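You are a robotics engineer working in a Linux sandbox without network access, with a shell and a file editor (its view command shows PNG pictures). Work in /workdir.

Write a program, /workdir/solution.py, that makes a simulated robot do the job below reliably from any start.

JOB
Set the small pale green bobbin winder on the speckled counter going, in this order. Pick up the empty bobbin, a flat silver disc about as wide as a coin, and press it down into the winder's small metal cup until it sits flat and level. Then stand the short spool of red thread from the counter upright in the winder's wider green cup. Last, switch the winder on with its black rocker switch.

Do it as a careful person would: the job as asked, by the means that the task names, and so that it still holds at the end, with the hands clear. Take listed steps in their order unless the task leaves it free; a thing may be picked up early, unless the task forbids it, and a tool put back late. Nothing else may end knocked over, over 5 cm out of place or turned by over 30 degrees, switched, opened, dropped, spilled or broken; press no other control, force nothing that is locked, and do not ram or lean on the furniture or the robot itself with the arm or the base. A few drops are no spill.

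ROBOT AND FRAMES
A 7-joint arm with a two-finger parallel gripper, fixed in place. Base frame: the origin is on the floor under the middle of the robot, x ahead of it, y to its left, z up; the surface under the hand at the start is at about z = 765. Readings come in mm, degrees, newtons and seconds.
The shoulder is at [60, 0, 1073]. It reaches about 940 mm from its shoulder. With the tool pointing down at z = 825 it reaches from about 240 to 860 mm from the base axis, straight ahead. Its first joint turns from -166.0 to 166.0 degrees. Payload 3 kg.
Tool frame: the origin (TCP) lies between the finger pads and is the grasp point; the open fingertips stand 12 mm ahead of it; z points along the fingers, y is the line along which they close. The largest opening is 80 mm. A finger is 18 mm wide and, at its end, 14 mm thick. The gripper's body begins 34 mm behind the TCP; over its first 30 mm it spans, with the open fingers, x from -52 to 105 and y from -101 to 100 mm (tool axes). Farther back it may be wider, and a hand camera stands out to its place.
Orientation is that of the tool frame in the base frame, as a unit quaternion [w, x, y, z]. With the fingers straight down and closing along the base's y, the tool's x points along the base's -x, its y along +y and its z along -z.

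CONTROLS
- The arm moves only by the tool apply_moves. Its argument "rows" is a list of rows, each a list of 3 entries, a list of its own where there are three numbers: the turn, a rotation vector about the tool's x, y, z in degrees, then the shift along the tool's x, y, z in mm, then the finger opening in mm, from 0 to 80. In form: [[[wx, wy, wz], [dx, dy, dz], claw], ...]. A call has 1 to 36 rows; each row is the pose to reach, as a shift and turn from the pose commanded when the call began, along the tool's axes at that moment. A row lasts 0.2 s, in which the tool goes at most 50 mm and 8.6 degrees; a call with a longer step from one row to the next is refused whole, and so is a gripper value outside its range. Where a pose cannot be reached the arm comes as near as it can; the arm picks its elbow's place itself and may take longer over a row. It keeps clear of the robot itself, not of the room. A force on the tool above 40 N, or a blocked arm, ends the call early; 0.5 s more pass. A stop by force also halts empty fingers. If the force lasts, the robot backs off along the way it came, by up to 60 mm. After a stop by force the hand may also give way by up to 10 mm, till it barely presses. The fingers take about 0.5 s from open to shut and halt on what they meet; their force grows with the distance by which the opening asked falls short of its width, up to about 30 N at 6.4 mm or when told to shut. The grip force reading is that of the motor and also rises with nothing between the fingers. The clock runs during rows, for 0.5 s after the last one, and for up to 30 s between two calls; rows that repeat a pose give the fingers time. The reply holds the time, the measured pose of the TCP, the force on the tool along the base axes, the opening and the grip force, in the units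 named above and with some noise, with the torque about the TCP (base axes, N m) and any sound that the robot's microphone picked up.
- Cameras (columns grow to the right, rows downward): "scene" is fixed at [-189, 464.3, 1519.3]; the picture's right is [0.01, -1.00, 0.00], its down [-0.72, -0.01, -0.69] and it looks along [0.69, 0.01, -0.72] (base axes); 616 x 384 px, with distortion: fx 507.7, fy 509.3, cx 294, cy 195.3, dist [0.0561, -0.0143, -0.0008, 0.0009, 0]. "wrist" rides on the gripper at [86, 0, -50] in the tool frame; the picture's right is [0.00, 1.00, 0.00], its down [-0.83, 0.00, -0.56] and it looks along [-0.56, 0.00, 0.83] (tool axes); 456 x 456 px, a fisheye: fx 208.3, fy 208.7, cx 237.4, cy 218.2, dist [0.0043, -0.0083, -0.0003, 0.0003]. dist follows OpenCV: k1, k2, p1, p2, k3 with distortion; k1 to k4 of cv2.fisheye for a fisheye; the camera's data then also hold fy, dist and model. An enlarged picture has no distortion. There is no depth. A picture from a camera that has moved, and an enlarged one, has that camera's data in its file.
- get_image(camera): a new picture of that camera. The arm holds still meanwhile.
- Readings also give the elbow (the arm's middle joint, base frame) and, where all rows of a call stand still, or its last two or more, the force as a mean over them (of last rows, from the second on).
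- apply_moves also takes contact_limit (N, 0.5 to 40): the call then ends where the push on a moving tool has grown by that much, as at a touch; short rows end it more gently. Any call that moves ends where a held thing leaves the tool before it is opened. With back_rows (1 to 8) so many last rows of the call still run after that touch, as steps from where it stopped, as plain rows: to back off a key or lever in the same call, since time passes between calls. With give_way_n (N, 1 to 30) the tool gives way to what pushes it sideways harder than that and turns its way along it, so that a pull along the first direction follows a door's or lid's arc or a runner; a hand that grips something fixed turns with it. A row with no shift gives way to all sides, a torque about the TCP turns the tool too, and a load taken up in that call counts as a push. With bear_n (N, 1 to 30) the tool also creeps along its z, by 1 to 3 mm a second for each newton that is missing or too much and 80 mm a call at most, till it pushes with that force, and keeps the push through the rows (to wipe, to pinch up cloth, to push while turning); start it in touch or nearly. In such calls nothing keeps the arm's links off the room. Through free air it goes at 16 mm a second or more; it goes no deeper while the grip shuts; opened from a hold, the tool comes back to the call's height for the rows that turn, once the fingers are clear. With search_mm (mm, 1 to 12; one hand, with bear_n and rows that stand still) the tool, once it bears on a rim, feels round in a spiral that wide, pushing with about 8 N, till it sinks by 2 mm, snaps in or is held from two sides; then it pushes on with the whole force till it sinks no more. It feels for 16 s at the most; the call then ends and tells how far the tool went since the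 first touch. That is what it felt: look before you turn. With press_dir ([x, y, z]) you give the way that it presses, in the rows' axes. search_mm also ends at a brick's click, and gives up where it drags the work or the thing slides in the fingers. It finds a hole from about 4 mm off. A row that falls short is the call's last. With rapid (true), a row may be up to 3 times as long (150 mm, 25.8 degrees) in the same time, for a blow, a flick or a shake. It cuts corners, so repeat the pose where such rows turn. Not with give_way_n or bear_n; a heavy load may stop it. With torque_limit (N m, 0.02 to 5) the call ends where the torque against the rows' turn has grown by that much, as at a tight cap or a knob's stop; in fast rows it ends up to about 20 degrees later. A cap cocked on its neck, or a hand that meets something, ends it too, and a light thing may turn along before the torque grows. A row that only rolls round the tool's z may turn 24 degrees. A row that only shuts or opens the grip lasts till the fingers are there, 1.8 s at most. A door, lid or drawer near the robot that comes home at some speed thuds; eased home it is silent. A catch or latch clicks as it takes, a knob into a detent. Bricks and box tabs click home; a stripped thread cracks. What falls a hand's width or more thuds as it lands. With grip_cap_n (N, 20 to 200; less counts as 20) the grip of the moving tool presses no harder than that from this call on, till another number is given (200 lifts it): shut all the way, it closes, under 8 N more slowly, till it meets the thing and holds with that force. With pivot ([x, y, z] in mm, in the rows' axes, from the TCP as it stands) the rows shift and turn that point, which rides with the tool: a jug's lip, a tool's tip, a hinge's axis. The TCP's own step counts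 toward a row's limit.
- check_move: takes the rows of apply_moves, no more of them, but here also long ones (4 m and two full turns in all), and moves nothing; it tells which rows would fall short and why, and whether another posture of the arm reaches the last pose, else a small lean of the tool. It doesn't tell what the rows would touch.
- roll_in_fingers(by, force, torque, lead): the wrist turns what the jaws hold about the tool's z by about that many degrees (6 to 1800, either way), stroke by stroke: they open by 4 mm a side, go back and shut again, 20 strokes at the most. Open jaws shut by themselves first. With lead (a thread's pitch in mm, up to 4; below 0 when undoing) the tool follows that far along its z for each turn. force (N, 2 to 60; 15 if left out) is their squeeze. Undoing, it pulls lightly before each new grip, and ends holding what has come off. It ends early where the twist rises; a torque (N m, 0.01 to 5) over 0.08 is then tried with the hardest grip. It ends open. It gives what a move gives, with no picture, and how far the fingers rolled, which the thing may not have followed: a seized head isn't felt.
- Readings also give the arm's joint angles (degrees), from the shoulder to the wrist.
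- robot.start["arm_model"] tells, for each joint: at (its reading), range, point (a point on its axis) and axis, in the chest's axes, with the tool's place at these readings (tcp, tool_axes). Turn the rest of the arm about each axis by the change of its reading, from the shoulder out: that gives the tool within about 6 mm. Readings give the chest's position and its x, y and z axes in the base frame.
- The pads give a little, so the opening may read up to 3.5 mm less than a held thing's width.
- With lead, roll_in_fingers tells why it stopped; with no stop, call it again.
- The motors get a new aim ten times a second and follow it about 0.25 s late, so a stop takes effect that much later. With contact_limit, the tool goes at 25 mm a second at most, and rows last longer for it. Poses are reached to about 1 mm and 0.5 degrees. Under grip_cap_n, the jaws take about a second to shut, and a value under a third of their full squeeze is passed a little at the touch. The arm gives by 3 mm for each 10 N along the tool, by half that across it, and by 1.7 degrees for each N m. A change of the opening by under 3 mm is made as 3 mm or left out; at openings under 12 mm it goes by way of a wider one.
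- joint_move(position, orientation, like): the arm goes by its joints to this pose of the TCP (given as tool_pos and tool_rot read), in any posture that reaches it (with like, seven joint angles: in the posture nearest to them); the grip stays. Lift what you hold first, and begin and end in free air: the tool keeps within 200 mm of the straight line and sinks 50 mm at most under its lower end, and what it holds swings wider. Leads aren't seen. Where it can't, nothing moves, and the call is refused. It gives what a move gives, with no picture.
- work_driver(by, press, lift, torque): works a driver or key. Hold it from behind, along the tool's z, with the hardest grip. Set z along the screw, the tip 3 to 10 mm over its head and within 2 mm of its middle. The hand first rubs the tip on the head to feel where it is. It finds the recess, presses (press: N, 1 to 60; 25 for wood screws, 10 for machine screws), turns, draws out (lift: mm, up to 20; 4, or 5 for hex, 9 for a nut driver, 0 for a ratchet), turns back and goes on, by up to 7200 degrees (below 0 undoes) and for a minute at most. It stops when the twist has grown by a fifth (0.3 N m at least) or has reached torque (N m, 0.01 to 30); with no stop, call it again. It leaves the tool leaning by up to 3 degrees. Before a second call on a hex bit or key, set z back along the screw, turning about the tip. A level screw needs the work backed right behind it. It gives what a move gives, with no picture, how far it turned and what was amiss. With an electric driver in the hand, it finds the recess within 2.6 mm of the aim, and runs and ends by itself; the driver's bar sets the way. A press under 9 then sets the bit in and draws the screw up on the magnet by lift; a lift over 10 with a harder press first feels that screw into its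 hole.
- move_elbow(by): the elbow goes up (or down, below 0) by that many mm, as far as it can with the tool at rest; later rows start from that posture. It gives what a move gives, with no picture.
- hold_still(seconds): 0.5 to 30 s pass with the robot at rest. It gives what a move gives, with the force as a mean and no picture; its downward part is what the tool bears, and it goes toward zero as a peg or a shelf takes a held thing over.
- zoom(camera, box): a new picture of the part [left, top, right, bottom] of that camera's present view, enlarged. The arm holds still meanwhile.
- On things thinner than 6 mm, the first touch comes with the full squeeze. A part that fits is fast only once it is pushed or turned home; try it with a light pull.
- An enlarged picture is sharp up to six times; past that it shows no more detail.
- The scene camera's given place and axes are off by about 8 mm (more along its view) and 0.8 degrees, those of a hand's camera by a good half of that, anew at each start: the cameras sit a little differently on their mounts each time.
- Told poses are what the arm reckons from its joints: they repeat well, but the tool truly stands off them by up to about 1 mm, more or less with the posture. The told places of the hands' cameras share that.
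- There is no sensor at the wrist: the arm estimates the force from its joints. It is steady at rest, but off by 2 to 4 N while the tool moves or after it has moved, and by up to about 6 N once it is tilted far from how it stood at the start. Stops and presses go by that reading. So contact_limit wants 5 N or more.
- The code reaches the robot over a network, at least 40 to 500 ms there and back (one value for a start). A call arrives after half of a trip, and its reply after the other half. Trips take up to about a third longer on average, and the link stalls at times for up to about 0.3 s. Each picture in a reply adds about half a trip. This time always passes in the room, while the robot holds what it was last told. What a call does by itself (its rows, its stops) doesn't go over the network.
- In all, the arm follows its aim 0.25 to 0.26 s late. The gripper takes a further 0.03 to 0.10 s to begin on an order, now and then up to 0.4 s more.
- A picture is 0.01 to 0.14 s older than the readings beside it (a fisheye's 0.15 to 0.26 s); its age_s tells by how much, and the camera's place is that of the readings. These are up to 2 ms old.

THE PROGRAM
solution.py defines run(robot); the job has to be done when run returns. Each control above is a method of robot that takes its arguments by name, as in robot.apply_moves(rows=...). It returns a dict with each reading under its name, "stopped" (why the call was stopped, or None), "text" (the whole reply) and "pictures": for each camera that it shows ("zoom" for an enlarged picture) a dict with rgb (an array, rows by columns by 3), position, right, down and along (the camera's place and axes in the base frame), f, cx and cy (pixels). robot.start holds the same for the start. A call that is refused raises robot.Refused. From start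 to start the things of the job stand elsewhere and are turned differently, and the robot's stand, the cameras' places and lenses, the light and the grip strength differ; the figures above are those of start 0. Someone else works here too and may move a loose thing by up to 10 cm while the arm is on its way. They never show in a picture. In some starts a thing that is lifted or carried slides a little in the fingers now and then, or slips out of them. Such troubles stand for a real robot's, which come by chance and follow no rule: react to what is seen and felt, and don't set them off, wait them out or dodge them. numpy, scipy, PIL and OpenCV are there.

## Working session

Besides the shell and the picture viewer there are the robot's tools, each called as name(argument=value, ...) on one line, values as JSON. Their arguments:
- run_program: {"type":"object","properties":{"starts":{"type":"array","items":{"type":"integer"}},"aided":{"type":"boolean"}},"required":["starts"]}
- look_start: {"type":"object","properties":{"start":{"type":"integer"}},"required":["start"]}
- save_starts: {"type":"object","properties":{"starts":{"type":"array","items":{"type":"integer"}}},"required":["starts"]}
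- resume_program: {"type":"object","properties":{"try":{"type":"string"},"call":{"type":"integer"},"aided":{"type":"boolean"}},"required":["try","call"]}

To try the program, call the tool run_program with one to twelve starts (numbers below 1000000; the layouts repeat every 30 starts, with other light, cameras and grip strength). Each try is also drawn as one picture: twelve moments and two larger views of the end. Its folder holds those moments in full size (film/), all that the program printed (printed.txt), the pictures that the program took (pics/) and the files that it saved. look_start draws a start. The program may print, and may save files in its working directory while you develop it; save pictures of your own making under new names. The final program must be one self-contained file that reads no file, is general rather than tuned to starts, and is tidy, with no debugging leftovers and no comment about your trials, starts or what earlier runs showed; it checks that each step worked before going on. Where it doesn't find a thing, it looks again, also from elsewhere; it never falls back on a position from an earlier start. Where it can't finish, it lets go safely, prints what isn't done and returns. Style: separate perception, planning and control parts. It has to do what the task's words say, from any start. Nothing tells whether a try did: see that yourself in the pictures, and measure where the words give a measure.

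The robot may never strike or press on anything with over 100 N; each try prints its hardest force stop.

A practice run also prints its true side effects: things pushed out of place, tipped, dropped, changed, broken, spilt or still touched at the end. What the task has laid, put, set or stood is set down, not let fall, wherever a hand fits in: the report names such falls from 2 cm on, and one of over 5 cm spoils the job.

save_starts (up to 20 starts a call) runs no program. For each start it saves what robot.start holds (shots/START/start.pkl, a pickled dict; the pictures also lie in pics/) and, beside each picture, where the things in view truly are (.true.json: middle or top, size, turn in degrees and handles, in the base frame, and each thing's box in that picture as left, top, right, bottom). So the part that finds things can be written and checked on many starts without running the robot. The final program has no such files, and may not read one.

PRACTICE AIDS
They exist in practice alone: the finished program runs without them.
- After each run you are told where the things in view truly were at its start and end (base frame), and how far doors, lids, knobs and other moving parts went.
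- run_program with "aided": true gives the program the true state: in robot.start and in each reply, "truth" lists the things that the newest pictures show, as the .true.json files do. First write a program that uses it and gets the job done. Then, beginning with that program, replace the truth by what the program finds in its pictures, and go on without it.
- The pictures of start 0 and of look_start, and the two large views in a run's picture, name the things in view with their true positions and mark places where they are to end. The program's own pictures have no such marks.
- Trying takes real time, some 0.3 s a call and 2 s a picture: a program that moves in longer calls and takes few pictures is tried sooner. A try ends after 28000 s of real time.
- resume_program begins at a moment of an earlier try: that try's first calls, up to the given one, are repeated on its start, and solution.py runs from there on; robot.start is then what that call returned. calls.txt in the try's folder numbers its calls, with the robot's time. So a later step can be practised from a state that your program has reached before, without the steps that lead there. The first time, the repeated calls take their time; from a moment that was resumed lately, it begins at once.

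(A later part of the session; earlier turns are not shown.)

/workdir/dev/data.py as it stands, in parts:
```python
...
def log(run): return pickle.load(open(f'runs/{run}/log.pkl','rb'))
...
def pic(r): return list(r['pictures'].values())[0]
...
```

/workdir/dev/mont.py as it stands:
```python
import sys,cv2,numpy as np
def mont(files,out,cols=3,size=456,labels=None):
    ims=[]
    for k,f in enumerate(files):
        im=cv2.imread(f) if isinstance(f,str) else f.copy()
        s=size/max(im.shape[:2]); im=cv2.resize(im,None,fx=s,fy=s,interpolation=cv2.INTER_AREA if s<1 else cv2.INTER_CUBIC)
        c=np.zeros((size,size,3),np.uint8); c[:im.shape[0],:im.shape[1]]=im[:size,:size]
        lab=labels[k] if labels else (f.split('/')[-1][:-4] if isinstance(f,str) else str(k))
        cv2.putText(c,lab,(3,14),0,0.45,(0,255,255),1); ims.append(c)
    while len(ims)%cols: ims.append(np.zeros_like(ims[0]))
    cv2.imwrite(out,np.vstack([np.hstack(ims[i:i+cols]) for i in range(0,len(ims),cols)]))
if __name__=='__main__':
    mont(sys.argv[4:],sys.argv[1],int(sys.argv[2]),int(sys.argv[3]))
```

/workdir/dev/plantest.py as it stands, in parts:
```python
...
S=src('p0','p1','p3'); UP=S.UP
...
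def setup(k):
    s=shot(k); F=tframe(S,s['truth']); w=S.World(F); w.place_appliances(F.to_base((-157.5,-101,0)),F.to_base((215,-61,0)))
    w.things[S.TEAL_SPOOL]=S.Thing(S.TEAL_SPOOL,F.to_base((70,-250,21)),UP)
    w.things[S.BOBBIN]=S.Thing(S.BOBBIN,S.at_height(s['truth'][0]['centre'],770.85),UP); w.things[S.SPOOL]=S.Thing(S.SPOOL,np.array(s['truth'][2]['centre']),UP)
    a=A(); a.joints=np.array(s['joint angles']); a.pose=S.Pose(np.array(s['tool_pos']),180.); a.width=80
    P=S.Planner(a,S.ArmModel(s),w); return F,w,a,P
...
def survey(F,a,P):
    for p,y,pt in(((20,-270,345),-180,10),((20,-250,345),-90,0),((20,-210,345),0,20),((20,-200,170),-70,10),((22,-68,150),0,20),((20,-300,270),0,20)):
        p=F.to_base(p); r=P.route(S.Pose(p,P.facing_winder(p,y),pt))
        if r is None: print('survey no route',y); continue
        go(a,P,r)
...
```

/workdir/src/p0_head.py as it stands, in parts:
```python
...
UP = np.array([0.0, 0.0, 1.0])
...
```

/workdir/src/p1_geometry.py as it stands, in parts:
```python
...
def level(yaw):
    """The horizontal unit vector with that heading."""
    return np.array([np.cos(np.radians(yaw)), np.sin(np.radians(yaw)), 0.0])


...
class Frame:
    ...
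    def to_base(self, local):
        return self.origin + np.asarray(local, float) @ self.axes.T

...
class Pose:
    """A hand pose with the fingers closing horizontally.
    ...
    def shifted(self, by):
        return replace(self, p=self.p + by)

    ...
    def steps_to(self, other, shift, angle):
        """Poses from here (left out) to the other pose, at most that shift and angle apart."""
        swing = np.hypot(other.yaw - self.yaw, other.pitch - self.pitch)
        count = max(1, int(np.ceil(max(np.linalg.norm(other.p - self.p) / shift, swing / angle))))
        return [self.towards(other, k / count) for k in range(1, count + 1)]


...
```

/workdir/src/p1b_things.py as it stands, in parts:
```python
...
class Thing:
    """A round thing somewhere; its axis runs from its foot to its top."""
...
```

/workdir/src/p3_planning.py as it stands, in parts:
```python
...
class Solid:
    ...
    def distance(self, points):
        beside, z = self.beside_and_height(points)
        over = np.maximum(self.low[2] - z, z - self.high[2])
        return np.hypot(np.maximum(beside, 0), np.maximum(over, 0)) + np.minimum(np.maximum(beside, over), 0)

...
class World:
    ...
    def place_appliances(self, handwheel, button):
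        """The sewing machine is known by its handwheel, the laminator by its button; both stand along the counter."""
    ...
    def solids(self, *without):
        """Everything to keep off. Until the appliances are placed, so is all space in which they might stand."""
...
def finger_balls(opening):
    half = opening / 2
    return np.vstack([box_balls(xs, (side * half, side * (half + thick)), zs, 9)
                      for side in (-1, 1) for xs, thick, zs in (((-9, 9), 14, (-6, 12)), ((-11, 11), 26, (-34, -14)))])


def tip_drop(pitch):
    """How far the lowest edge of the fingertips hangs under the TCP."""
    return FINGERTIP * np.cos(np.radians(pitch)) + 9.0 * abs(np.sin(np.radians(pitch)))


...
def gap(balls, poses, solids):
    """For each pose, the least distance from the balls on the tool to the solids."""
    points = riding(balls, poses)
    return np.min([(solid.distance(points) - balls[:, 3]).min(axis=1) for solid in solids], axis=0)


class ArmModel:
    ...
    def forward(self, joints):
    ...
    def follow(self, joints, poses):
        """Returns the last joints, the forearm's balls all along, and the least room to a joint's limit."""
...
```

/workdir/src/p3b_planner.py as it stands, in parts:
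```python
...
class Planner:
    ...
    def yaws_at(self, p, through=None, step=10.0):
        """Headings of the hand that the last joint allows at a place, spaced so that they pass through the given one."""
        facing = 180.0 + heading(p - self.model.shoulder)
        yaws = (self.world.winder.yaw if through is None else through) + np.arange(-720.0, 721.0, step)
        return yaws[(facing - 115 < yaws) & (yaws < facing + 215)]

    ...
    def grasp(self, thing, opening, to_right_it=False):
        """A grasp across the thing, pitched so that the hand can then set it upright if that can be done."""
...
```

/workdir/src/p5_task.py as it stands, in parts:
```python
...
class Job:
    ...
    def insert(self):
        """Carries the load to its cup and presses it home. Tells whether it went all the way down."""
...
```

run_program(starts=[101,110,107,94], aided=true)

```text
start 101: the program ran to its end; ended at 79 s after 72 calls; force stops 1, the hardest at 40 N; side effects: none; picture: runs/012_start101/film.png
truly, at the start (base frame, mm): empty bobbin middle [211.0, 501.0, 771.0], turned -13.0 degrees; bobbin winder bobbin seat top [448.0, 564.0, 811.0], turned -45.0 degrees; thread spool middle [279.0, 472.0, 786.0], turned 11.0 degrees; bobbin winder spool holder top [400.0, 619.0, 808.0], turned -45.0 degrees; bobbin winder power switch middle [400.0, 569.0, 813.0], turned to -7.0 degrees (shut -7.0, open 7.0); sewing machine stitch dial middle [131.0, 633.0, 915.0], turned to 0.0 degrees (shut 0.0, open 70.0); thread spool middle [156.0, 721.0, 1071.0], turned 45.0 degrees; sewing machine handwheel middle [236.0, 627.0, 985.0], turned to 0.0 degrees (shut 0.0, open 360.0); sewing machine middle [94.0, 787.0, 915.0], turned -45.0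 degrees; leather bookmark middle [-106.0, 629.0, 766.0], turned -45.0 degrees; sewing machine reverse button middle [-59.0, 846.0, 985.0], slid to -0.0 (shut 0.0, open 3.0); sewing machine foot lever middle [36.0, 827.0, 933.0], turned to 0.2 degrees (shut 0.0, open 40.0); sewing machine power switch middle [230.0, 633.0, 805.0], turned to -7.0 degrees (shut -7.0, open 7.0)
truly, at the end (base frame, mm): empty bobbin middle [447.0, 564.0, 817.0], turned 178.0 degrees; bobbin winder bobbin seat top [448.0, 564.0, 811.0], turned 162.0 degrees; thread spool middle [399.0, 619.0, 829.0], turned 89.0 degrees; bobbin winder spool holder top [400.0, 619.0, 808.0], turned -45.0 degrees; bobbin winder power switch middle [399.0, 569.0, 813.0], turned to 7.0 degrees (shut -7.0, open 7.0); thread spool middle [290.0, 361.0, 786.0], turned 45.0 degrees; sewing machine handwheel middle [236.0, 627.0, 985.0], turned to 0.0 degrees (shut 0.0, open 360.0); sewing machine power switch middle [230.0, 633.0, 805.0], turned to -7.0 degrees (shut -7.0, open 7.0); bobbin winder spindle cup middle [448.0, 564.0, 811.0], turned to 2726.6 degrees (shut 0.0, open 360.0); bobbin winder middle [417.0, 587.0, 794.0], turned -45.0 degrees; sewing machine stitch dial middle [131.0, 633.0, 915.0], turned to 0.0 degrees (shut 0.0, open 70.0); laminator reverse button middle [527.0, 392.0, 858.0], slid to -0.0 (shut 0.0, open 3.0); thread spool middle [156.0, 721.0, 1071.0], turned 45.0 degrees; card in a laminating pouch middle [495.0, 170.0, 795.0], turned -45.0 degrees; sewing machine middle [94.0, 787.0, 915.0], turned -45.0 degrees; laminator middle [615.0, 290.0, 810.0], turned -45.0 degrees
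truly, parts that move: bobbin winder power switch turns from -7 (shut) to 7 (open) degrees: -7 at the start, -7 to 7 on the way, 7 at the end; sewing machine stitch dial turns from 0 (shut) to 70 (open) degrees: 0 at the start, 0 to 0 on the way, 0 at the end; sewing machine handwheel turns from 0 (shut) to 360 (open) degrees: 0 at the start, 0 to 0 on the way, 0 at the end; sewing machine reverse button slides from 0 (shut) to 3 (open) mm: -0 at the start, -0 to -0 on the way, -0 at the end; sewing machine foot lever turns from 0 (shut) to 40 (open) degrees: 0.2 at the start, 0.2 to 0.2 on the way, 0.2 at the end; sewing machine power switch turns from -7 (shut) to 7 (open) degrees: -7 at the start, -7 to -7 on the way, -7 at the end; laminator reverse button slides from 0 (shut) to 3 (open) mm: -0 at the start, -0 to -0 on the way, -0 at the end; bobbin winder spindle cup turns from 0 (shut) to 360 (open) degrees: 0 at the start, 0 to 2726.6 on the way, 2726.6 at the end
Done: the bobbin and the spool are in their cups and the winder runs.

start 110: the program ran to its end; ended at 210 s after 156 calls; force stops 0; side effects: none; picture: runs/012_start110/film.png
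truly, at the start (base frame, mm): empty bobbin middle [267.0, 675.0, 771.0], turned 41.0 degrees; bobbin winder bobbin seat top [412.0, 670.0, 811.0], turned -45.0 degrees; thread spool middle [315.0, 631.0, 786.0], turned 105.0 degrees; bobbin winder spool holder top [364.0, 725.0, 808.0], turned -45.0 degrees; bobbin winder power switch middle [364.0, 675.0, 813.0], turned to -7.0 degrees (shut -7.0, open 7.0); laminator reverse button middle [491.0, 499.0, 858.0], slid to -0.0 (shut 0.0, open 3.0); card in a laminating pouch middle [460.0, 276.0, 795.0], turned -45.0 degrees; thread spool middle [255.0, 467.0, 786.0], turned 45.0 degrees; laminator middle [580.0, 396.0, 810.0], turned -45.0 degrees; sewing machine handwheel middle [200.0, 733.0, 985.0], turned to 0.0 degrees (shut 0.0, open 360.0); bobbin winder spindle cup middle [412.0, 670.0, 811.0], turned to 0.0 degrees (shut 0.0, open 360.0)
truly, at the end (base frame, mm): empty bobbin middle [412.0, 671.0, 817.0], turned 5.0 degrees; bobbin winder bobbin seat top [412.0, 670.0, 811.0], turned -133.0 degrees; thread spool middle [363.0, 725.0, 829.0], turned 43.0 degrees; bobbin winder spool holder top [364.0, 725.0, 808.0], turned -45.0 degrees; bobbin winder power switch middle [364.0, 675.0, 813.0], turned to 7.0 degrees (shut -7.0, open 7.0); thread spool middle [255.0, 467.0, 786.0], turned 45.0 degrees; sewing machine handwheel middle [200.0, 733.0, 985.0], turned to 0.0 degrees (shut 0.0, open 360.0); sewing machine power switch middle [194.0, 739.0, 805.0], turned to -7.0 degrees (shut -7.0, open 7.0); bobbin winder spindle cup middle [412.0, 670.0, 811.0], turned to 2792.1 degrees (shut 0.0, open 360.0); bobbin winder middle [382.0, 693.0, 794.0], turned -45.0 degrees; sewing machine stitch dial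 middle [96.0, 739.0, 915.0], turned to 0.0 degrees (shut 0.0, open 70.0); laminator reverse button middle [491.0, 499.0, 858.0], slid to -0.0 (shut 0.0, open 3.0); thread spool middle [120.0, 827.0, 1071.0], turned 45.0 degrees; card in a laminating pouch middle [460.0, 276.0, 795.0], turned -45.0 degrees; sewing machine middle [58.0, 893.0, 915.0], turned -45.0 degrees; laminator middle [580.0, 396.0, 810.0], turned -45.0 degrees
truly, parts that move: bobbin winder power switch turns from -7 (shut) to 7 (open) degrees: -7 at the start, -7 to 7 on the way, 7 at the end; laminator reverse button slides from 0 (shut) to 3 (open) mm: -0 at the start, -0 to -0 on the way, -0 at the end; sewing machine handwheel turns from 0 (shut) to 360 (open) degrees: 0 at the start, 0 to 0 on the way, 0 at the end; bobbin winder spindle cup turns from 0 (shut) to 360 (open) degrees: 0 at the start, 0 to 2792.1 on the way, 2792.1 at the end; sewing machine stitch dial turns from 0 (shut) to 70 (open) degrees: 0 at the start, 0 to 0 on the way, 0 at the end; sewing machine power switch turns from -7 (shut) to 7 (open) degrees: -7 at the start, -7 to -7 on the way, -7 at the end
Done: the bobbin and the spool are in their cups and the winder runs.

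start 107: the program ran to its end; ended at 105 s after 74 calls; force stops 1, the hardest at 40 N; side effects: none; picture: runs/012_start107/film.png
truly, at the start (base frame, mm): empty bobbin middle [37.0, 549.0, 771.0], turned 177.0 degrees; bobbin winder bobbin seat top [448.0, 634.0, 811.0], turned -45.0 degrees; thread spool middle [194.0, 623.0, 786.0], turned 124.0 degrees; bobbin winder spool holder top [400.0, 689.0, 808.0], turned -45.0 degrees; bobbin winder power switch middle [400.0, 640.0, 813.0], turned to -7.0 degrees (shut -7.0, open 7.0); leather bookmark middle [-106.0, 700.0, 766.0], turned -45.0 degrees; sewing machine stitch dial middle [131.0, 704.0, 915.0], turned to 0.0 degrees (shut 0.0, open 70.0); leather bookmark middle [-145.0, 739.0, 766.0], turned -45.0 degrees
truly, at the end (base frame, mm): empty bobbin middle [446.0, 634.0, 817.0], turned 153.0 degrees; bobbin winder bobbin seat top [448.0, 634.0, 811.0], turned -98.0 degrees; thread spool middle [400.0, 690.0, 829.0], turned 123.0 degrees; bobbin winder spool holder top [400.0, 689.0, 808.0], turned -45.0 degrees; bobbin winder power switch middle [399.0, 640.0, 813.0], turned to 7.0 degrees (shut -7.0, open 7.0); thread spool middle [290.0, 431.0, 786.0], turned 45.0 degrees; sewing machine handwheel middle [236.0, 698.0, 985.0], turned to 0.0 degrees (shut 0.0, open 360.0); sewing machine power switch middle [230.0, 704.0, 805.0], turned to -7.0 degrees (shut -7.0, open 7.0); bobbin winder spindle cup middle [448.0, 634.0, 811.0], turned to 2826.9 degrees (shut 0.0, open 360.0); bobbin winder middle [417.0, 658.0, 794.0], turned -45.0 degrees; sewing machine stitch dial middle [131.0, 704.0, 915.0], turned to 0.0 degrees (shut 0.0, open 70.0); laminator reverse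 button middle [527.0, 463.0, 858.0], slid to -0.0 (shut 0.0, open 3.0); thread spool middle [156.0, 792.0, 1071.0], turned 45.0 degrees; card in a laminating pouch middle [495.0, 240.0, 795.0], turned -45.0 degrees; sewing machine middle [94.0, 857.0, 915.0], turned -45.0 degrees; laminator middle [615.0, 361.0, 810.0], turned -45.0 degrees
truly, parts that move: bobbin winder power switch turns from -7 (shut) to 7 (open) degrees: -7 at the start, -7 to 7 on the way, 7 at the end; sewing machine stitch dial turns from 0 (shut) to 70 (open) degrees: 0 at the start, 0 to 0 on the way, 0 at the end; sewing machine handwheel turns from 0 (shut) to 360 (open) degrees: 0 at the start, 0 to 0 on the way, 0 at the end; laminator reverse button slides from 0 (shut) to 3 (open) mm: -0 at the start, -0 to -0 on the way, -0 at the end; sewing machine power switch turns from -7 (shut) to 7 (open) degrees: -7 at the start, -7 to -7 on the way, -7 at the end; bobbin winder spindle cup turns from 0 (shut) to 360 (open) degrees: 0 at the start, -1.3 to 2826.9 on the way, 2826.9 at the end; sewing machine bobbin door turns from 0 (shut) to 92 (open) degrees: 0 at the start, 0 to 0 on the way, 0 at the end
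Done: the bobbin and the spool are in their cups and the winder runs.

start 94: the program ran to its end; ended at 29 s after 29 calls; force stops 0; side effects: none; picture: runs/012_start94/film.png
truly, at the start (base frame, mm): empty bobbin middle [688.0, 200.0, 771.0], turned -112.0 degrees; bobbin winder bobbin seat top [765.0, 82.0, 811.0], turned -90.0 degrees; thread spool middle [386.0, -74.0, 786.0], turned -89.0 degrees; bobbin winder spool holder top [770.0, 155.0, 808.0], turned -90.0 degrees; bobbin winder power switch middle [735.0, 120.0, 813.0], turned to -7.0 degrees (shut -7.0, open 7.0); sewing machine handwheel middle [660.0, 276.0, 985.0], turned to 0.0 degrees (shut 0.0, open 360.0); sewing machine stitch dial middle [590.0, 355.0, 915.0], turned to 0.0 degrees (shut 0.0, open 70.0); thread spool middle [670.0, 400.0, 1071.0], turned 0.0 degrees; sewing machine middle [673.0, 490.0, 915.0], turned -90.0 degrees; sewing machine power switch middle [660.0, 285.0, 805.0], turned to -7.0 degrees (shut -7.0, open 7.0); sewing machine foot lever middle [660.0, 559.0, 933.0], turned to 0.2 degrees (shut 0.0, open 40.0); thread spool middle [510.0, 50.0, 786.0], turned 0.0 degrees; sewing machine reverse button middle [607.0, 640.0, 985.0], slid to -0.0 (shut 0.0, open 3.0); leather bookmark middle [420.0, 520.0, 766.0], turned -90.0 degrees; sewing machine start button middle [607.0, 640.0, 950.0], slid to -0.0 (shut 0.0, open 3.0)
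truly, at the end (base frame, mm): empty bobbin middle [688.0, 200.0, 771.0], turned -112.0 degrees; bobbin winder bobbin seat top [765.0, 82.0, 811.0], turned -90.0 degrees; thread spool middle [386.0, -74.0, 786.0], turned -89.0 degrees; bobbin winder spool holder top [770.0, 155.0, 808.0], turned -90.0 degrees; bobbin winder power switch middle [735.0, 120.0, 813.0], turned to -7.0 degrees (shut -7.0, open 7.0); thread spool middle [510.0, 50.0, 786.0], turned 0.0 degrees; sewing machine handwheel middle [660.0, 276.0, 985.0], turned to 0.0 degrees (shut 0.0, open 360.0); sewing machine stitch dial middle [590.0, 355.0, 915.0], turned to 0.0 degrees (shut 0.0, open 70.0); laminator reverse button middle [700.0, -95.0, 858.0], slid to -0.0 (shut 0.0, open 3.0); sewing machine power switch middle [660.0, 285.0, 805.0], turned to -7.0 degrees (shut -7.0, open 7.0); thread spool middle [670.0, 400.0, 1071.0], turned 0.0 degrees; bobbin winder spindle cup middle [765.0, 82.0, 811.0], turned to 0.0 degrees (shut 0.0, open 360.0); bobbin winder middle [760.0, 120.0, 794.0], turned -90.0 degrees; card in a laminating pouch middle [520.0, -230.0, 795.0], turned -90.0 degrees; sewing machine middle [673.0, 490.0, 915.0], turned -90.0 degrees
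truly, parts that move: bobbin winder power switch turns from -7 (shut) to 7 (open) degrees: -7 at the start, -7 to -7 on the way, -7 at the end; sewing machine handwheel turns from 0 (shut) to 360 (open) degrees: 0 at the start, 0 to 0 on the way, 0 at the end; sewing machine stitch dial turns from 0 (shut) to 70 (open) degrees: 0 at the start, 0 to 0 on the way, 0 at the end; sewing machine power switch turns from -7 (shut) to 7 (open) degrees: -7 at the start, -7 to -7 on the way, -7 at the end; sewing machine foot lever turns from 0 (shut) to 40 (open) degrees: 0.2 at the start, 0.2 to 0.2 on the way, 0.2 at the end; sewing machine reverse button slides from 0 (shut) to 3 (open) mm: -0 at the start, -0 to -0 on the way, -0 at the end; sewing machine start button slides from 0 (shut) to 3 (open) mm: -0 at the start, -0 to -0 on the way, -0 at the end; laminator reverse button slides from 0 (shut) to 3 (open) mm: -0 at the start, -0 to -0 on the way, -0 at the end
Stopped because the hand does not fit at the bobbin. Not done: seat the bobbin in the metal cup; stand the red spool in the green cup; switch the winder on.
```

```bash
cd /workdir && cat > dev/tr.sh <<'EOF'
#!/bin/sh
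# compact trace
for r in "$@"; do echo "== $r"; grep -v 'find_landmark\|calibrate\|scan:.*inspect -> None' /workdir/runs/$r/trace.txt | sed 's/stopped in //; s/ tilt 0 hd [-0-9]*//; s/ tilt 0 *$//; s/the force on the tool //; s/\.0,/,/g; s/\.0\]/]/g; s/ \+/ /g' | cut -c1-170; done
EOF
chmod +x dev/tr.sh; dev/tr.sh 012_start101 012_start110 012_start107 012_start94; grep -h 'landmark' runs/012_start*/trace.txt | cut -d'>' -f2 | sort | uniq -c
```

```text
== 012_start101
 1.0 #3 survey.rough_winder -> frame [-5.8, 6.2, 0] 1.0 
 19.4 #16 survey.exact_winder -> frame [0.8, -0.8, 0] 0.2 
 21.6 #18 search:bobbin.inspect -> None 
 24.0 #29 scan:bobbin.inspect -> bobbin [-83.8, -208.3, 5.9] TRUE [-85, -207.1, 6]
 24.0 #29 search:bobbin.scan -> bobbin [-83.8, -208.3, 5.9] TRUE [-85, -207.1, 6]
 24.0 grasp -> plan [-84.3, -206.9, 19.6] yaw 470 pitch 20 top 270
 29.4 #32 pick_up.inspect -> bobbin [-84.3, -207.3, 5.9] TRUE [-85, -207.1, 6]
 35.1 #36 insert.load -> load[-5.7, 0.1, 12.5] lean -0.1 at [-84.6, -206.9, 26] TRUE [-85, -207.1, 26]
 35.1 #36 insert.insertion -> plan [38.7, 5.2, 65.5] yaw 450 pitch 20 top 86 
 39.4 #38 insert.cup -> [39, 4.7, 50] 
 39.4 #39 insert.load -> load[-5, 0.4, 11.7] lean -0.0 at [39.3, -57.8, 72.2] TRUE [38.7, -57.9, 71]
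 41.6 #41 insert.load -> load[-4.7, 0.4, 11.7] lean -0.0 at [39.5, 4.3, 71.5] TRUE [38.7, 2.9, 70]
 45.1 #43 stop: row 7: changed by as much as [38.6, 5.1, 65.7] w 18.6 []
 45.1 #43 touch dz 1.2 xy err [0.1 0.1] joints [ 38. 39. 16. 108. -40. 17. -139.]
 45.1 #43 load:bobbin.insert -> True 
 47.8 #46 let_go.inspect -> bobbin [39.2, 4.8, 51.9] TRUE [38.7, 4.3, 52]
 47.8 grasp -> plan [-13.5, -177.1, 31] yaw 390 pitch 20 top 184
 51.2 #49 pick_up.inspect -> red spool [-15.6, -179.7, 21] TRUE [-16.4, -179.6, 21]
 56.7 #53 insert.load -> load[-4.6, 0.5, 8.6] lean -0.1 at [-14.9, -180.5, 41] TRUE [-15.7, -180.3, 41]
 56.7 #53 insert.insertion -> plan [-35, 10.6, 73.6] yaw 470 pitch 20 top 105 
 60.0 #55 insert.cup -> [-34.5, 9.2, 58] 
 60.0 #56 insert.load -> load[-5.1, 0, 8.3] lean 0.2 at [-12.8, -49.6, 94.4] TRUE [-13.6, -49.4, 95]
 62.4 #58 insert.load -> load[-5.7, -0, 8.5] lean 0.5 at [-34.5, 8.4, 93.8] TRUE [-34.8, 8.5, 94]
 66.7 #60 stop: row 13: changed by as much as [-35.1, 10.9, 73.3] w 26.2 []
 66.7 #60 touch dz -0.7 xy err [-0.2 -0.5] joints [ 31. 45. 31. 102. -46. 23. -154.]
 66.7 #60 load:spool.insert -> True 
 69.4 #63 let_go.inspect -> red spool [-34.7, 9.2, 64] TRUE [-35.5, 9.2, 64]
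 71.0 #65 both_seated.inspect -> bobbin [39.7, 4.6, 51.9] TRUE [38.7, 4.3, 52]
 71.0 #66 both_seated.inspect -> red spool [-34.1, 8.8, 64] TRUE [-35.5, 9.2, 64]
 71.0 #66 .both_seated -> True 
 72.7 #67 switch_on.switch_press -> plan [0.6, -29.4, 66.4] yaw 450 pitch 20 top 150 
 75.8 #69 stop: row 5: passed its limit at 40 [0.4, -30.5, 65.6] w 0.0 ['heard: click']
 75.8 #69 touch dz 2.2 xy err [0. 0.] joints [ 34. 37. 23. 112. -54. 19. -126.]
 78.8 #72 switch_on.lamp -> True 
== 012_start110
 1.0 #3 survey.rough_winder -> frame [-4.3, 10.2, 0] -2.5 
 19.2 #16 survey.exact_winder -> frame [0.2, 0.2, 0] 0.2 
 21.4 #18 search:bobbin.inspect -> None 
 23.8 #29 scan:bobbin.inspect -> bobbin [-68.2, -94.1, 5.9] TRUE [-68.1, -94, 6]
 23.8 #29 search:bobbin.scan -> bobbin [-68.2, -94.1, 5.9] TRUE [-68.1, -94, 6]
 23.8 grasp -> plan [-68.7, -94.7, 18.6] yaw 230 pitch 10 top 270
 37.7 #33 pick_up.inspect -> bobbin [-68.7, -92.3, 5.9] TRUE [-68.1, -94, 6]
 43.3 #37 insert.load -> load[-2.7, 1.1, 13.3] lean -1.5 at [-69.6, -92, 24.9] TRUE [-69.5, -94, 25]
 43.3 #37 insert.insertion -> plan [37.1, 5.3, 65.4] yaw 450 pitch 12 top 85 
 49.7 #38 stop: row 22: the held thing left the tool; the commanded [40.5, -129.7, 39.7] w 0.0 []
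 49.7 #38 load:bobbin.insert -> False 
 52.3 #41 let_go.inspect -> bobbin [40.9, -125.6, 5.9] TRUE [42.2, -126.5, 6]
 52.3 grasp -> plan [40.4, -124.2, 19.6] yaw 470 pitch 20 top 98
 57.2 #44 pick_up.inspect -> bobbin [41.8, -126.1, 5.9] TRUE [42.2, -126.5, 6]
 62.8 #48 insert.load -> load[-6, 0.4, 13.4] lean 2.0 at [42.6, -126.1, 25.2] TRUE [42.2, -126.5, 26]
 62.8 #48 insert.insertion -> plan [37.8, 7, 66.4] yaw 450 pitch 18 top 86 
 65.5 #50 insert.cup -> [38.2, 5.1, 50] 
 65.5 #51 insert.load -> load[-4.6, 0.1, 11.6] lean -2.3 at [37.9, -56.3, 74.3] TRUE [38.7, -57.9, 73] tilt 2 
 67.6 #53 insert.load -> load[-4.4, 0.2, 12] lean -2.1 at [38.3, 5.2, 72.1] TRUE [38, 3.6, 71] tilt 2 
 71.1 #55 stop: row 7: changed by as much as [37.6, 5.5, 66] w 19.4 []
 71.1 #55 touch dz 1.4 xy err [-0.5 0.1] joints [ 43. 51. 23. 86. -41. 33. -138.]
 71.1 #55 load:bobbin.insert -> True 
 73.8 #58 let_go.inspect -> bobbin [38.1, 4, 51.9] TRUE [38, 3.6, 52]
 73.8 grasp -> plan [-2.7, -87.7, 31] yaw 440 pitch 20 top 124
 75.7 #61 pick_up.inspect -> red spool [-2.6, -91.2, 21] TRUE [-3, -91.2, 21]
 81.4 #65 insert.load -> load[-4.2, -0.3, 8.7] lean -0.2 at [-2.4, -91.5, 41.3] TRUE [-2.3, -91.9, 41]
 81.4 #65 insert.insertion -> plan [-34.8, 10.8, 73.6] yaw 470 pitch 20 top 105 
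 84.6 #66 stop: row 11: the held thing left the tool; the commanded [-6.6, -58.6, 104.4] w 0.0 []
 84.6 #66 load:spool.insert -> False 
 87.1 #69 let_go.inspect -> None 
 87.1 #71 scan:spool.inspect -> red spool [39.1, -92.8, 13.6] tilt 90 hd -4 TRUE [38.7, -93.3, 13] tilt 90 
 87.1 #71 let_go.scan -> red spool [39.1, -92.8, 13.6] tilt 90 hd -4 TRUE [38.7, -93.3, 13] tilt 90 
 87.1 grasp -> None
 87.1 grasp -> plan [48.7, -93.4, 18] yaw 176 pitch 40 top 162
 98.6 #75 pick_up.inspect -> red spool [38.5, -92.5, 13.6] tilt 90 hd -4 TRUE [38.7, -93.3, 13] tilt 90 
104.3 #79 insert.load -> load[5.3, 0.6, 10.9] lean 93.9 at [37.2, -92.2, 32.7] TRUE [38.7, -93.3, 32] tilt 90 
104.3 #79 insert.insertion -> None 
104.3 #79 load:spool.insert -> False 
104.3 #79 set_down.set_down -> plan [25.8, -155, 37] yaw 260 pitch -30 top 57 
108.1 #81 set_down.load -> load[4.6, 0.2, 10.8] lean 25.5 at [26, -153.4, 46] TRUE [26.7, -153.4, 47] tilt 20 
112.5 #83 stop: row 13: changed by as much as [26.3, -154.7, 35.2] w 25.7 []
112.5 #83 touch dz -1.4 xy err [ 0.5 -0.2] joints [102. 40. -35. 126. -25. -4. 68.]
115.1 #86 let_go.inspect -> red spool [24.3, -163.7, 21] TRUE [24.6, -165.4, 21]
115.1 grasp -> plan [24.6, -162.2, 31] yaw 440 pitch 20 top 93
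122.0 #90 pick_up.inspect -> red spool [24.4, -165.9, 21] TRUE [24.6, -165.4, 21]
127.5 #94 insert.load -> load[-4.3, -0.1, 8.7] lean 0.3 at [25.2, -165.5, 40.8] TRUE [25.3, -166.1, 41]
127.5 #94 insert.insertion -> plan [-35.1, 10.9, 73.7] yaw 470 pitch 20 top 105 
129.5 #95 stop: row 6: the held thing left the tool; the commanded [-5.5, -73.8, 103.2] w 0.0 []
129.5 #95 load:spool.insert -> False 
132.0 #98 let_go.inspect -> None 
132.0 #100 scan:spool.inspect -> red spool [43.1, -100.1, 13.6] tilt 90 hd -23 TRUE [43.7, -101.1, 13] tilt 90 
132.0 #100 let_go.scan -> red spool [43.1, -100.1, 13.6] tilt 90 hd -23 TRUE [43.7, -101.1, 13] tilt 90 
132.0 grasp -> plan [43.1, -100.1, 16.4] yaw 337 pitch -10 top 161
138.0 #103 pick_up.inspect -> red spool [42.8, -100.5, 13.6] tilt 90 hd -22 TRUE [43.7, -101.1, 13] tilt 90 
143.7 #107 insert.load -> None 
143.7 #107 insert.insertion -> None 
143.7 #107 load:spool.insert -> False 
143.7 #107 set_down.set_down -> plan [25.8, -155, 16.4] yaw 320 pitch -10 top 36 
145.8 #109 set_down.load -> load[0.2, -0.6, 3.3] lean -89.0 at [25.7, -154.3, 33.3] TRUE [26, -155.5, 33] tilt 90 
150.5 #111 stop: row 13: changed by as much as [25.6, -154.5, 16.6] w 25.2 []
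150.5 #111 touch dz -0.6 xy err [0.1 0.5] joints [ 44. 39. 22. 118. -24. 19. -14.]
153.2 #114 let_go.inspect -> red spool [25.7, -154.6, 13.6] tilt 90 hd -40 TRUE [26, -155.5, 13] tilt 90 
153.2 grasp -> plan [33.1, -160.7, 18] yaw 500 pitch 40 top 75
160.1 #118 pick_up.inspect -> red spool [26, -153.8, 13.6] tilt 90 hd -40 TRUE [26, -155.5, 13] tilt 90 
165.8 #122 insert.load -> load[5.1, 1.1, 11.5] lean 93.5 at [25.8, -151.5, 31.8] TRUE [26, -152.7, 32] tilt 90 
165.8 #122 insert.insertion -> None 
165.8 #122 load:spool.insert -> False 
165.8 #122 set_down.set_down -> plan [25.8, -155, 37.2] yaw 340 pitch -30 top 57 
172.1 #125 set_down.load -> load[4.3, 0, 11.6] lean 23.4 at [23.6, -154.3, 44.9] TRUE [23.9, -154.8, 45] tilt 20 
176.3 #127 stop: row 13: changed by as much as [25.1, -155, 35.8] w 25.4 []
176.3 #127 touch dz -1.1 xy err [-0.6 0.5] joints [ 25. 42. 40. 124. 10. 6. -72.]
179.0 #130 let_go.inspect -> red spool [33.8, -157.7, 21] TRUE [35.9, -158.3, 21]
179.0 grasp -> plan [34.3, -156.3, 31] yaw 430 pitch 20 top 94
183.1 #133 pick_up.inspect -> red spool [35.4, -158.5, 21] TRUE [35.9, -158.3, 21]
188.6 #137 insert.load -> load[-4, -0.1, 8.5] lean 0.1 at [35.7, -158, 40.9] TRUE [35.9, -158.3, 41]
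188.6 #137 insert.insertion -> plan [-35, 10.7, 73.4] yaw 470 pitch 20 top 104 
191.2 #139 insert.cup -> [-34.8, 9.8, 58] 
191.2 #140 insert.load -> load[-4.4, -0.2, 8.9] lean 0.0 at [-13.5, -48.8, 95] TRUE [-12.9, -48.7, 95]
193.0 #142 insert.load -> load[-4.2, 0.2, 8.6] lean 0.1 at [-34.1, 9.2, 94.9] TRUE [-34.1, 9.2, 95]
197.3 #144 touch dz 0.0 xy err [0. 0.] joints [ 41. 58. 34. 79. -48. 35. -152.]
197.3 #144 load:spool.insert -> True 
200.5 #147 let_go.inspect -> red spool [-35, 9.7, 64] TRUE [-35.5, 9.2, 64]
202.0 #149 both_seated.inspect -> bobbin [38.4, 3.5, 51.9] TRUE [38, 3.6, 52]
202.0 #150 both_seated.inspect -> red spool [-35.2, 9.3, 64] TRUE [-35.5, 9.2, 64]
202.0 #150 .both_seated -> True 
203.8 #151 switch_on.switch_press -> plan [0.4, -28.8, 66.4] yaw 450 pitch 20 top 150 
207.1 #153 stop: row 6: changed by as much as [0.9, -28.9, 65.8] w 0.0 ['heard: click']
207.1 #153 touch dz 2.4 xy err [ 0.3 -0.4] joints [ 42. 49. 27. 92. -52. 32. -125.]
210.0 #156 switch_on.lamp -> True 
== 012_start107
 1.0 #3 survey.rough_winder -> frame [0.6, -0.7, 0] -1.6 
 20.4 #16 survey.exact_winder -> frame [-0.1, -0.7, 0] 0.0 
 22.5 #18 search:bobbin.inspect -> None 
 25.1 #29 scan:bobbin.inspect -> bobbin [-190.9, -346.6, 5.9] TRUE [-192.5, -345.7, 6]
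 25.1 #29 search:bobbin.scan -> bobbin [-190.9, -346.6, 5.9] TRUE [-192.5, -345.7, 6]
 25.1 grasp -> plan [-190.1, -345.3, 19.6] yaw 420 pitch 20 top 270
 31.1 #32 pick_up.inspect -> bobbin [-192.2, -346.2, 5.9] TRUE [-192.5, -345.7, 6]
 36.9 #36 insert.load -> load[-6.5, -0.1, 11.5] lean -1.2 at [-192.3, -346.8, 26.2] TRUE [-191.8, -346.4, 26]
 36.9 #36 insert.insertion -> plan [38, 6.2, 64.9] yaw 450 pitch 21 top 85 
 42.6 #38 insert.cup -> [37.9, 4.4, 50] 
 42.6 #39 insert.load -> load[-6.1, 0.3, 11.6] lean 1.5 at [39, -57.6, 71.7] TRUE [38.7, -57.9, 71] tilt 1 
 45.0 #41 insert.load -> load[-5.8, 0.1, 11.2] lean 0.6 at [37.6, 3.9, 71.5] TRUE [37.3, 2.9, 70] tilt 1 
 48.6 #43 stop: row 7: changed by as much as [38, 5.3, 65.9] w 18.4 []
 48.6 #43 touch dz 1.5 xy err [-0.2 -0.4] joints [ 42. 47. 18. 93. -40. 24. -139.]
 48.6 #43 load:bobbin.insert -> True 
 51.4 #46 let_go.inspect -> bobbin [38.6, 3.7, 51.9] TRUE [38, 3.6, 52]
 51.4 grasp -> plan [-137.6, -181.4, 31.6] yaw 190 pitch 40 top 124
 62.8 #50 pick_up.inspect -> red spool [-132.9, -181.7, 21] TRUE [-133.8, -182.4, 21]
 69.7 #54 insert.load -> load[-8.6, 0.1, 6.1] lean -0.6 at [-132.9, -182.1, 41.3] TRUE [-133.8, -182.4, 41]
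 69.7 #54 insert.insertion -> plan [-37.6, 8.9, 74.2] yaw 190 pitch 41 top 105 
 76.5 #56 insert.cup -> [-34.7, 10.5, 58] 
 76.5 #57 insert.load -> load[-8.4, -0.2, 6.3] lean 0.5 at [25.8, 20.1, 94.7] TRUE [24.6, 19.8, 94] tilt 1 
 79.0 #59 insert.load -> load[-8.8, -0.3, 5.9] lean 0.4 at [-33.6, 10.9, 94.6] TRUE [-34.1, 10.7, 94] tilt 1 
 83.7 #61 stop: row 12: changed by as much as [-37.4, 10.7, 75.1] w 25.8 []
 83.7 #61 touch dz 0.9 xy err [0.2 0.3] joints [54. 59. 4. 64. 43. 64. 68.]
 83.7 #61 load:spool.insert -> True 
 86.4 #64 let_go.inspect -> red spool [-35, 11.1, 64] TRUE [-35.5, 10.7, 64]
 97.0 #67 both_seated.inspect -> bobbin [39.4, 2.8, 51.9] TRUE [38, 3.6, 52]
 97.0 #68 both_seated.inspect -> red spool [-35.3, 9.9, 64] TRUE [-35.5, 10.7, 64]
 97.0 #68 .both_seated -> True 
 99.0 #69 switch_on.switch_press -> plan [0.3, -28.1, 66.4] yaw 450 pitch 20 top 150 
102.0 #71 stop: row 5: passed its limit at 40 [0.5, -28.7, 66.7] w 0.0 ['heard: click']
102.0 #71 touch dz 3.3 xy err [0. 0.] joints [ 42. 45. 21. 98. -45. 26. -131.]
105.0 #74 switch_on.lamp -> True 
== 012_start94
 1.1 #3 survey.rough_winder -> frame [-27.9, -11.3, 0] 4.7 
 19.8 #16 survey.exact_winder -> frame [0.6, -1.1, 0] 0.2 
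 22.2 #18 search:bobbin.inspect -> None 
 24.8 #29 scan:bobbin.inspect -> bobbin [-79.1, -73.7, 5.9] TRUE [-80, -72, 6]
 24.8 #29 search:bobbin.scan -> bobbin [-79.1, -73.7, 5.9] TRUE [-80, -72, 6]
 24.8 grasp -> None
 24.8 grasp -> None
      2  [-158.0, -101.0, 220.0] 
      1  [-158.5, -101.8, 220.0] 
      1  [-159.2, -101.4, 220.0] 
      2  [-159.5, -100.8, 220.0] 
      2  [-159.6, -101.2, 220.0] 
      1  [-159.7, -101.5, 220.0] 
      2  [-159.9, -101.1, 220.0] 
      1  [-160.5, -101.1, 220.0] 
      1  [212.4, -61.2, 95.0] 
      2  [212.5, -61.1, 95.0] 
      1  [213.1, -58.7, 95.0] 
      2  [213.6, -59.0, 95.0] 
      2  [213.7, -60.5, 95.0] 
      1  [214.3, -60.8, 95.0] 
      2  [215.0, -61.2, 95.0] 
      1  [215.9, -61.1, 95.0] 
```

```bash
cd /workdir && cat > dev/pick.py <<'EOF'
import sys; sys.path.insert(0,'dev')
from data import *
L=log(sys.argv[1]); idx=[int(x) for x in sys.argv[4:]]
mont([pic(L[i][2])['rgb'][...,::-1].copy() for i in idx],'m0.png',int(sys.argv[2]),int(sys.argv[3]),['%d %s'%(i,L[i][3].split('/')[-1]) for i in idx])
EOF
python dev/pick.py 012_start110 5 320 71 75 79 81 86 100 103 107 109 114 118 122 125 130 156; python - <<'EOF'
import sys; sys.path.insert(0,'/workdir/dev')
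import os; os.chdir('/workdir')
from data import *
L=log('012_start101'); print(L[69][2]['text'][-420:]); print(L[69][1])
EOF
```

```text
, 23.0, 112.2, -53.6, 19.4, -125.5]
elbow: [249.8, 169.1, 1278.2]
joints allow a turn about the tool's z of: [320.0, -90.0]
chest position: [0.1, 0.0, 1072.9]
chest axes: [[1.0, 0.0, 0.0], [0.0, 1.0, 0.0], [0.0, 0.0, 1.0]]
heard: click
stops so far: 1, the hardest at 40 N
stopped in row 5: the force on the tool passed its limit at 40 N (the readings are from after the stop); the commanded pose is now the measured one
{'rows': [[[0.0, 0.0, 0.0], [-0.6840402866513374, 0.0, 1.8793852415718169], 0.0], [[0.0, 0.0, 0.0], [-1.3680805733026749, 0.0, 3.7587704831436337], 0.0], [[0.0, 0.0, 0.0], [-2.0521208599540124, 0.0, 5.638155724715451], 0.0], [[0.0, 0.0, 0.0], [-2.7361611466053497, 0.0, 7.517540966287267], 0.0], [[0.0, 0.0, 0.0], [-3.420201433256687, 0.0, 9.396926207859085], 0.0], [[0.0, 0.0, 0.0], [-4.104241719908025, 0.0, 11.276311449430901], 0.0], [[0.0, 0.0, 0.0], [-4.446261863233693, 0.0, 12.21600407021681], 0.0], [[0.0, 0.0, 0.0], [-4.446261863233693, 0.0, 12.21600407021681], 0.0]], 'contact_limit': 10}
```

View /workdir/m0.png

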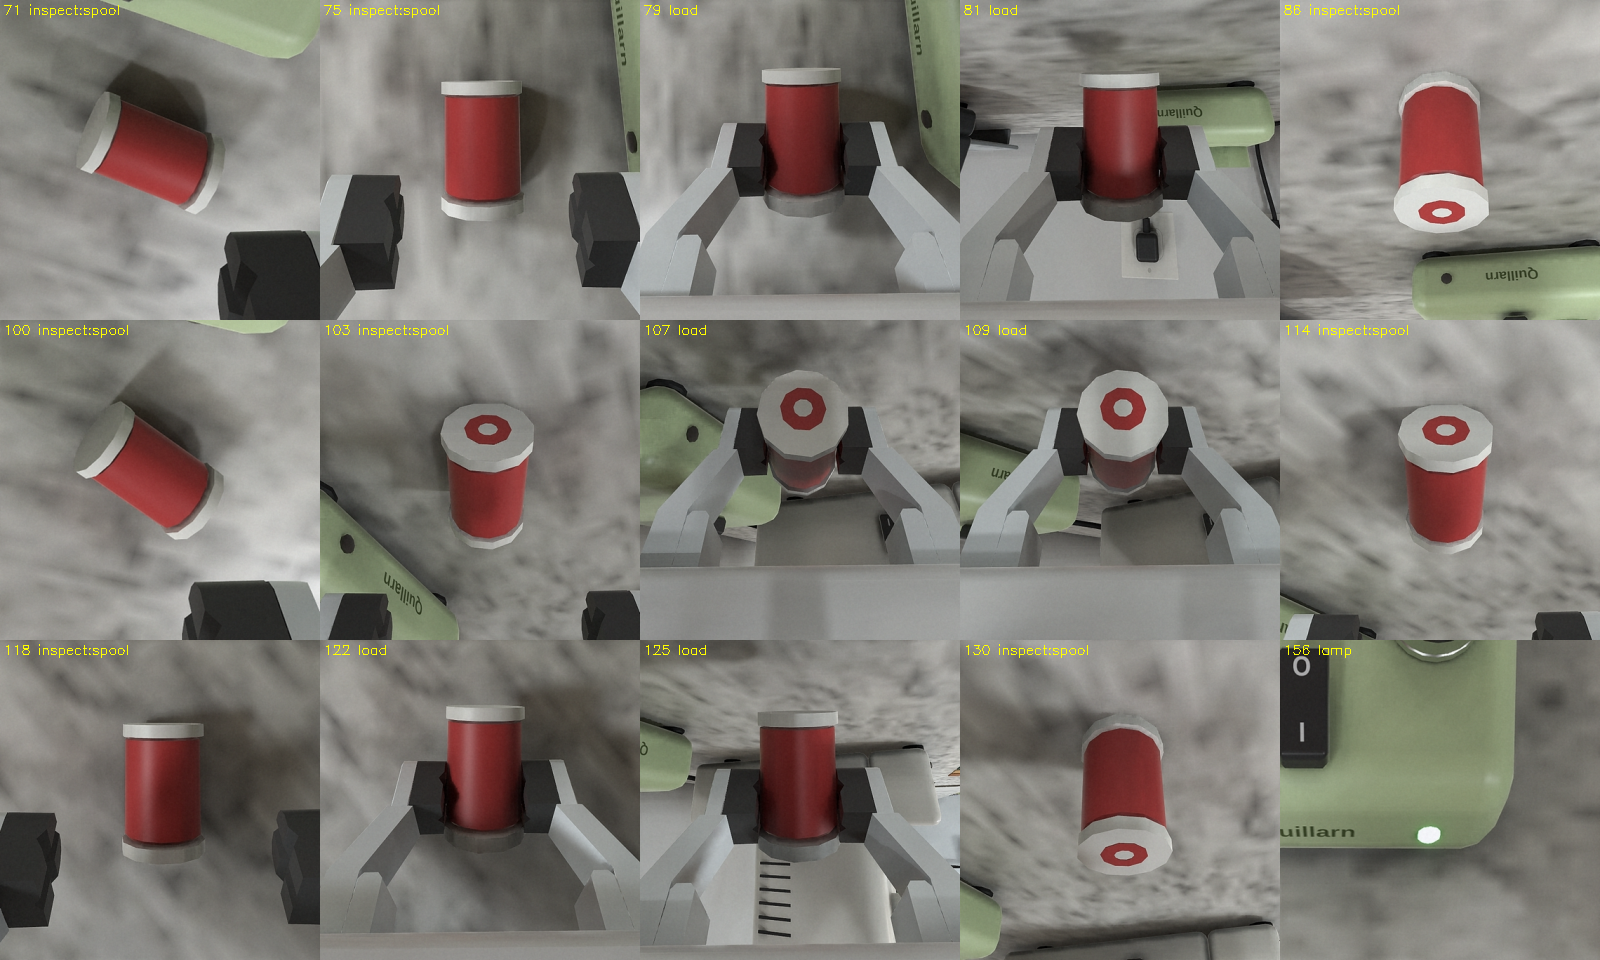

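```bash
cd /workdir && grep landmark runs/012_start94/trace.txt | tail -2; cat > dev/tmp.py <<'EOF'
import sys; sys.path.insert(0,'dev')
from plantest import *
L=log('012_start94'); F,w,a,P=setup(4)
r=[x[2] for x in L[:29] if 'tool_pos' in x[2]][-1]
w.place_appliances(F.to_base((-158,-101,0)),F.to_base((215,-61,0)))
survey(F,a,P); print(a.joints,r['joint angles'])
a.joints=np.array(r['joint angles']); th=S.Thing(S.BOBBIN,F.to_base((-79.1,-73.7,5.85)),UP); w.things[S.BOBBIN]=th
op=42.6
for pitch in range(-20,51,5):
    row=[]
    for yaw in P.yaws_at(th.centre):
        pose=S.Pose(th.foot+UP*(5.2+S.tip_drop(pitch))+S.level(yaw)*.075*pitch,yaw,pitch); poses=[pose.shifted(UP*u) for u in(0,26,52)]
        g=min(S.gap(S.HAND_BALLS,poses,w.solids(S.BOBBIN)).min(),S.gap(S.finger_balls(op),poses,w.solids(S.BOBBIN,'counter')).min()+4)
        if g>0:
            near=P.model.follow(a.joints,a.pose.steps_to(poses[-1],60,20))[0]; end,fore,room=P.model.follow(near,poses[::-1])
            fg=min((s.distance(fore[...,:3])-fore[...,3]).min() for s in w.solids())
            row.append('%d:%.0f/%.0f/%.0f'%(yaw-F.yaw,g,fg,room))
    print(pitch,*row)
print(P.grasp(th,op))
EOF
python dev/tmp.py
```

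```text
 19.8 #16 survey.find_landmark -> [-159.6, -101.2, 220.0] 
 19.8 #16 survey.find_landmark -> [215.0, -61.2, 95.0] 
[  -5.  -31.   22.  160.   11.   31. -173.] [22.1, -30.2, -8.4, 160.2, -17.3, 31.2, -153.0]
-20
-15
-10
-5 360:1/-12/54 370:7/-15/53
0 360:3/-7/53 370:8/-8/53 380:5/-8/53 390:5/-9/53 400:2/-10/53
5 400:1/-2/54
10 220:5/-25/49
15 210:4/-16/49 220:5/-17/47
20 230:2/-10/41
25
30
35
40
45
50
None
```

```bash
cd /workdir && cat >> dev/tmp.py <<'EOF'
def swivel(M,j,pose,amount):
    for _ in range(int(abs(amount)/3)):
        tcp,tool,points,axes=M.forward(j); J=np.vstack([np.cross(axes,tcp-points).T/1000,axes.T]); n=np.linalg.svd(J)[2][-1]
        n=n*np.sign(n[2]) ; j=M.follow(j+n/np.abs(n).max()*3*np.sign(amount),[pose])[0]
    return j
for yaw,pitch in((370,0),(220,10),(215,15)):
    pose=S.Pose(th.foot+UP*(5.2+S.tip_drop(pitch)),yaw+F.yaw,pitch); poses=[pose.shifted(UP*u) for u in(0,26,52)]
    near=P.model.follow(a.joints,a.pose.steps_to(poses[-1],60,20))[0]
    for am in(-60,-45,-30,-15,0,15,30,45,60):
        j=swivel(P.model,near,poses[-1],am); end,fore,room=P.model.follow(j,poses[::-1])
        d=np.array([(s.distance(fore[...,:3])-fore[...,3]).min(axis=0) for s in w.solids()]); m=np.unravel_index(d.argmin(),d.shape)
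        print(yaw,pitch,am,end,'gap %.0f'%d.min(),m,'room %.0f'%room)
EOF
python dev/tmp.py | tail -27
```

```text
370 0 -60 [  63.   62.  -53.   97.   60.   55. -115.] gap -60 (np.int64(4), np.int64(2)) room 37
370 0 -45 [  53.   53.  -40.   98.   45.   46. -108.] gap -53 (np.int64(4), np.int64(2)) room 46
370 0 -30 [  42.   47.  -26.  100.   30.   40. -100.] gap -41 (np.int64(4), np.int64(2)) room 52
370 0 -15 [ 29.  44. -13. 101.  14.  37. -91.] gap -26 (np.int64(4), np.int64(2)) room 53
370 0 0 [ 17.  43.   1. 101.  -1.  36. -82.] gap -8 (np.int64(5), np.int64(2)) room 53
370 0 15 [  4.  44.  14. 101. -16.  38. -72.] gap 6 (np.int64(5), np.int64(2)) room 53
370 0 30 [ -8.  48.  28.  99. -32.  41. -63.] gap 21 (np.int64(5), np.int64(2)) room 51
370 0 45 [-19.  54.  42.  98. -47.  47. -55.] gap 33 (np.int64(5), np.int64(2)) room 45
370 0 60 [-29.  64.  55.  97. -62.  56. -49.] gap 44 (np.int64(5), np.int64(2)) room 35
220 10 -60 [ 58.  62. -53.  93.  65.  65.  32.] gap -62 (np.int64(5), np.int64(2)) room 37
220 10 -45 [ 49.  54. -39.  94.  51.  56.  37.] gap -57 (np.int64(5), np.int64(2)) room 45
220 10 -30 [ 38.  48. -25.  95.  37.  50.  43.] gap -49 (np.int64(5), np.int64(2)) room 47
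220 10 -15 [ 26.  45. -11.  96.  24.  46.  50.] gap -39 (np.int64(5), np.int64(2)) room 48
220 10 0 [13. 44.  3. 97. 10. 44. 58.] gap -25 (np.int64(5), np.int64(2)) room 49
220 10 15 [ 1. 46. 17. 97. -4. 43. 66.] gap -8 (np.int64(5), np.int64(2)) room 49
220 10 30 [-11.  50.  30.  97. -20.  45.  76.] gap 11 (np.int64(5), np.int64(2)) room 43
220 10 45 [-21.  56.  43.  95. -35.  49.  84.] gap 28 (np.int64(5), np.int64(2)) room 35
220 10 60 [-30.  65.  55.  94. -50.  56.  91.] gap 43 (np.int64(5), np.int64(2)) room 28
215 15 -60 [ 55.  61. -51.  92.  66.  68.  35.] gap -46 (np.int64(5), np.int64(2)) room 38
215 15 -45 [ 45.  53. -37.  93.  53.  59.  39.] gap -41 (np.int64(5), np.int64(2)) room 45
215 15 -30 [ 34.  48. -23.  94.  40.  53.  45.] gap -35 (np.int64(5), np.int64(2)) room 46
215 15 -15 [22. 45. -9. 95. 27. 49. 51.] gap -26 (np.int64(5), np.int64(2)) room 47
215 15 0 [10. 45.  5. 96. 14. 46. 59.] gap -15 (np.int64(5), np.int64(2)) room 48
215 15 15 [-2. 47. 19. 96.  0. 45. 67.] gap -1 (np.int64(5), np.int64(2)) room 48
215 15 30 [-14.  51.  32.  96. -16.  46.  76.] gap 17 (np.int64(5), np.int64(2)) room 43
215 15 45 [-23.  58.  45.  95. -31.  50.  85.] gap 35 (np.int64(5), np.int64(2)) room 34
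215 15 60 [-31.  66.  56.  93. -46.  56.  92.] gap 50 (np.int64(5), np.int64(2)) room 26
```

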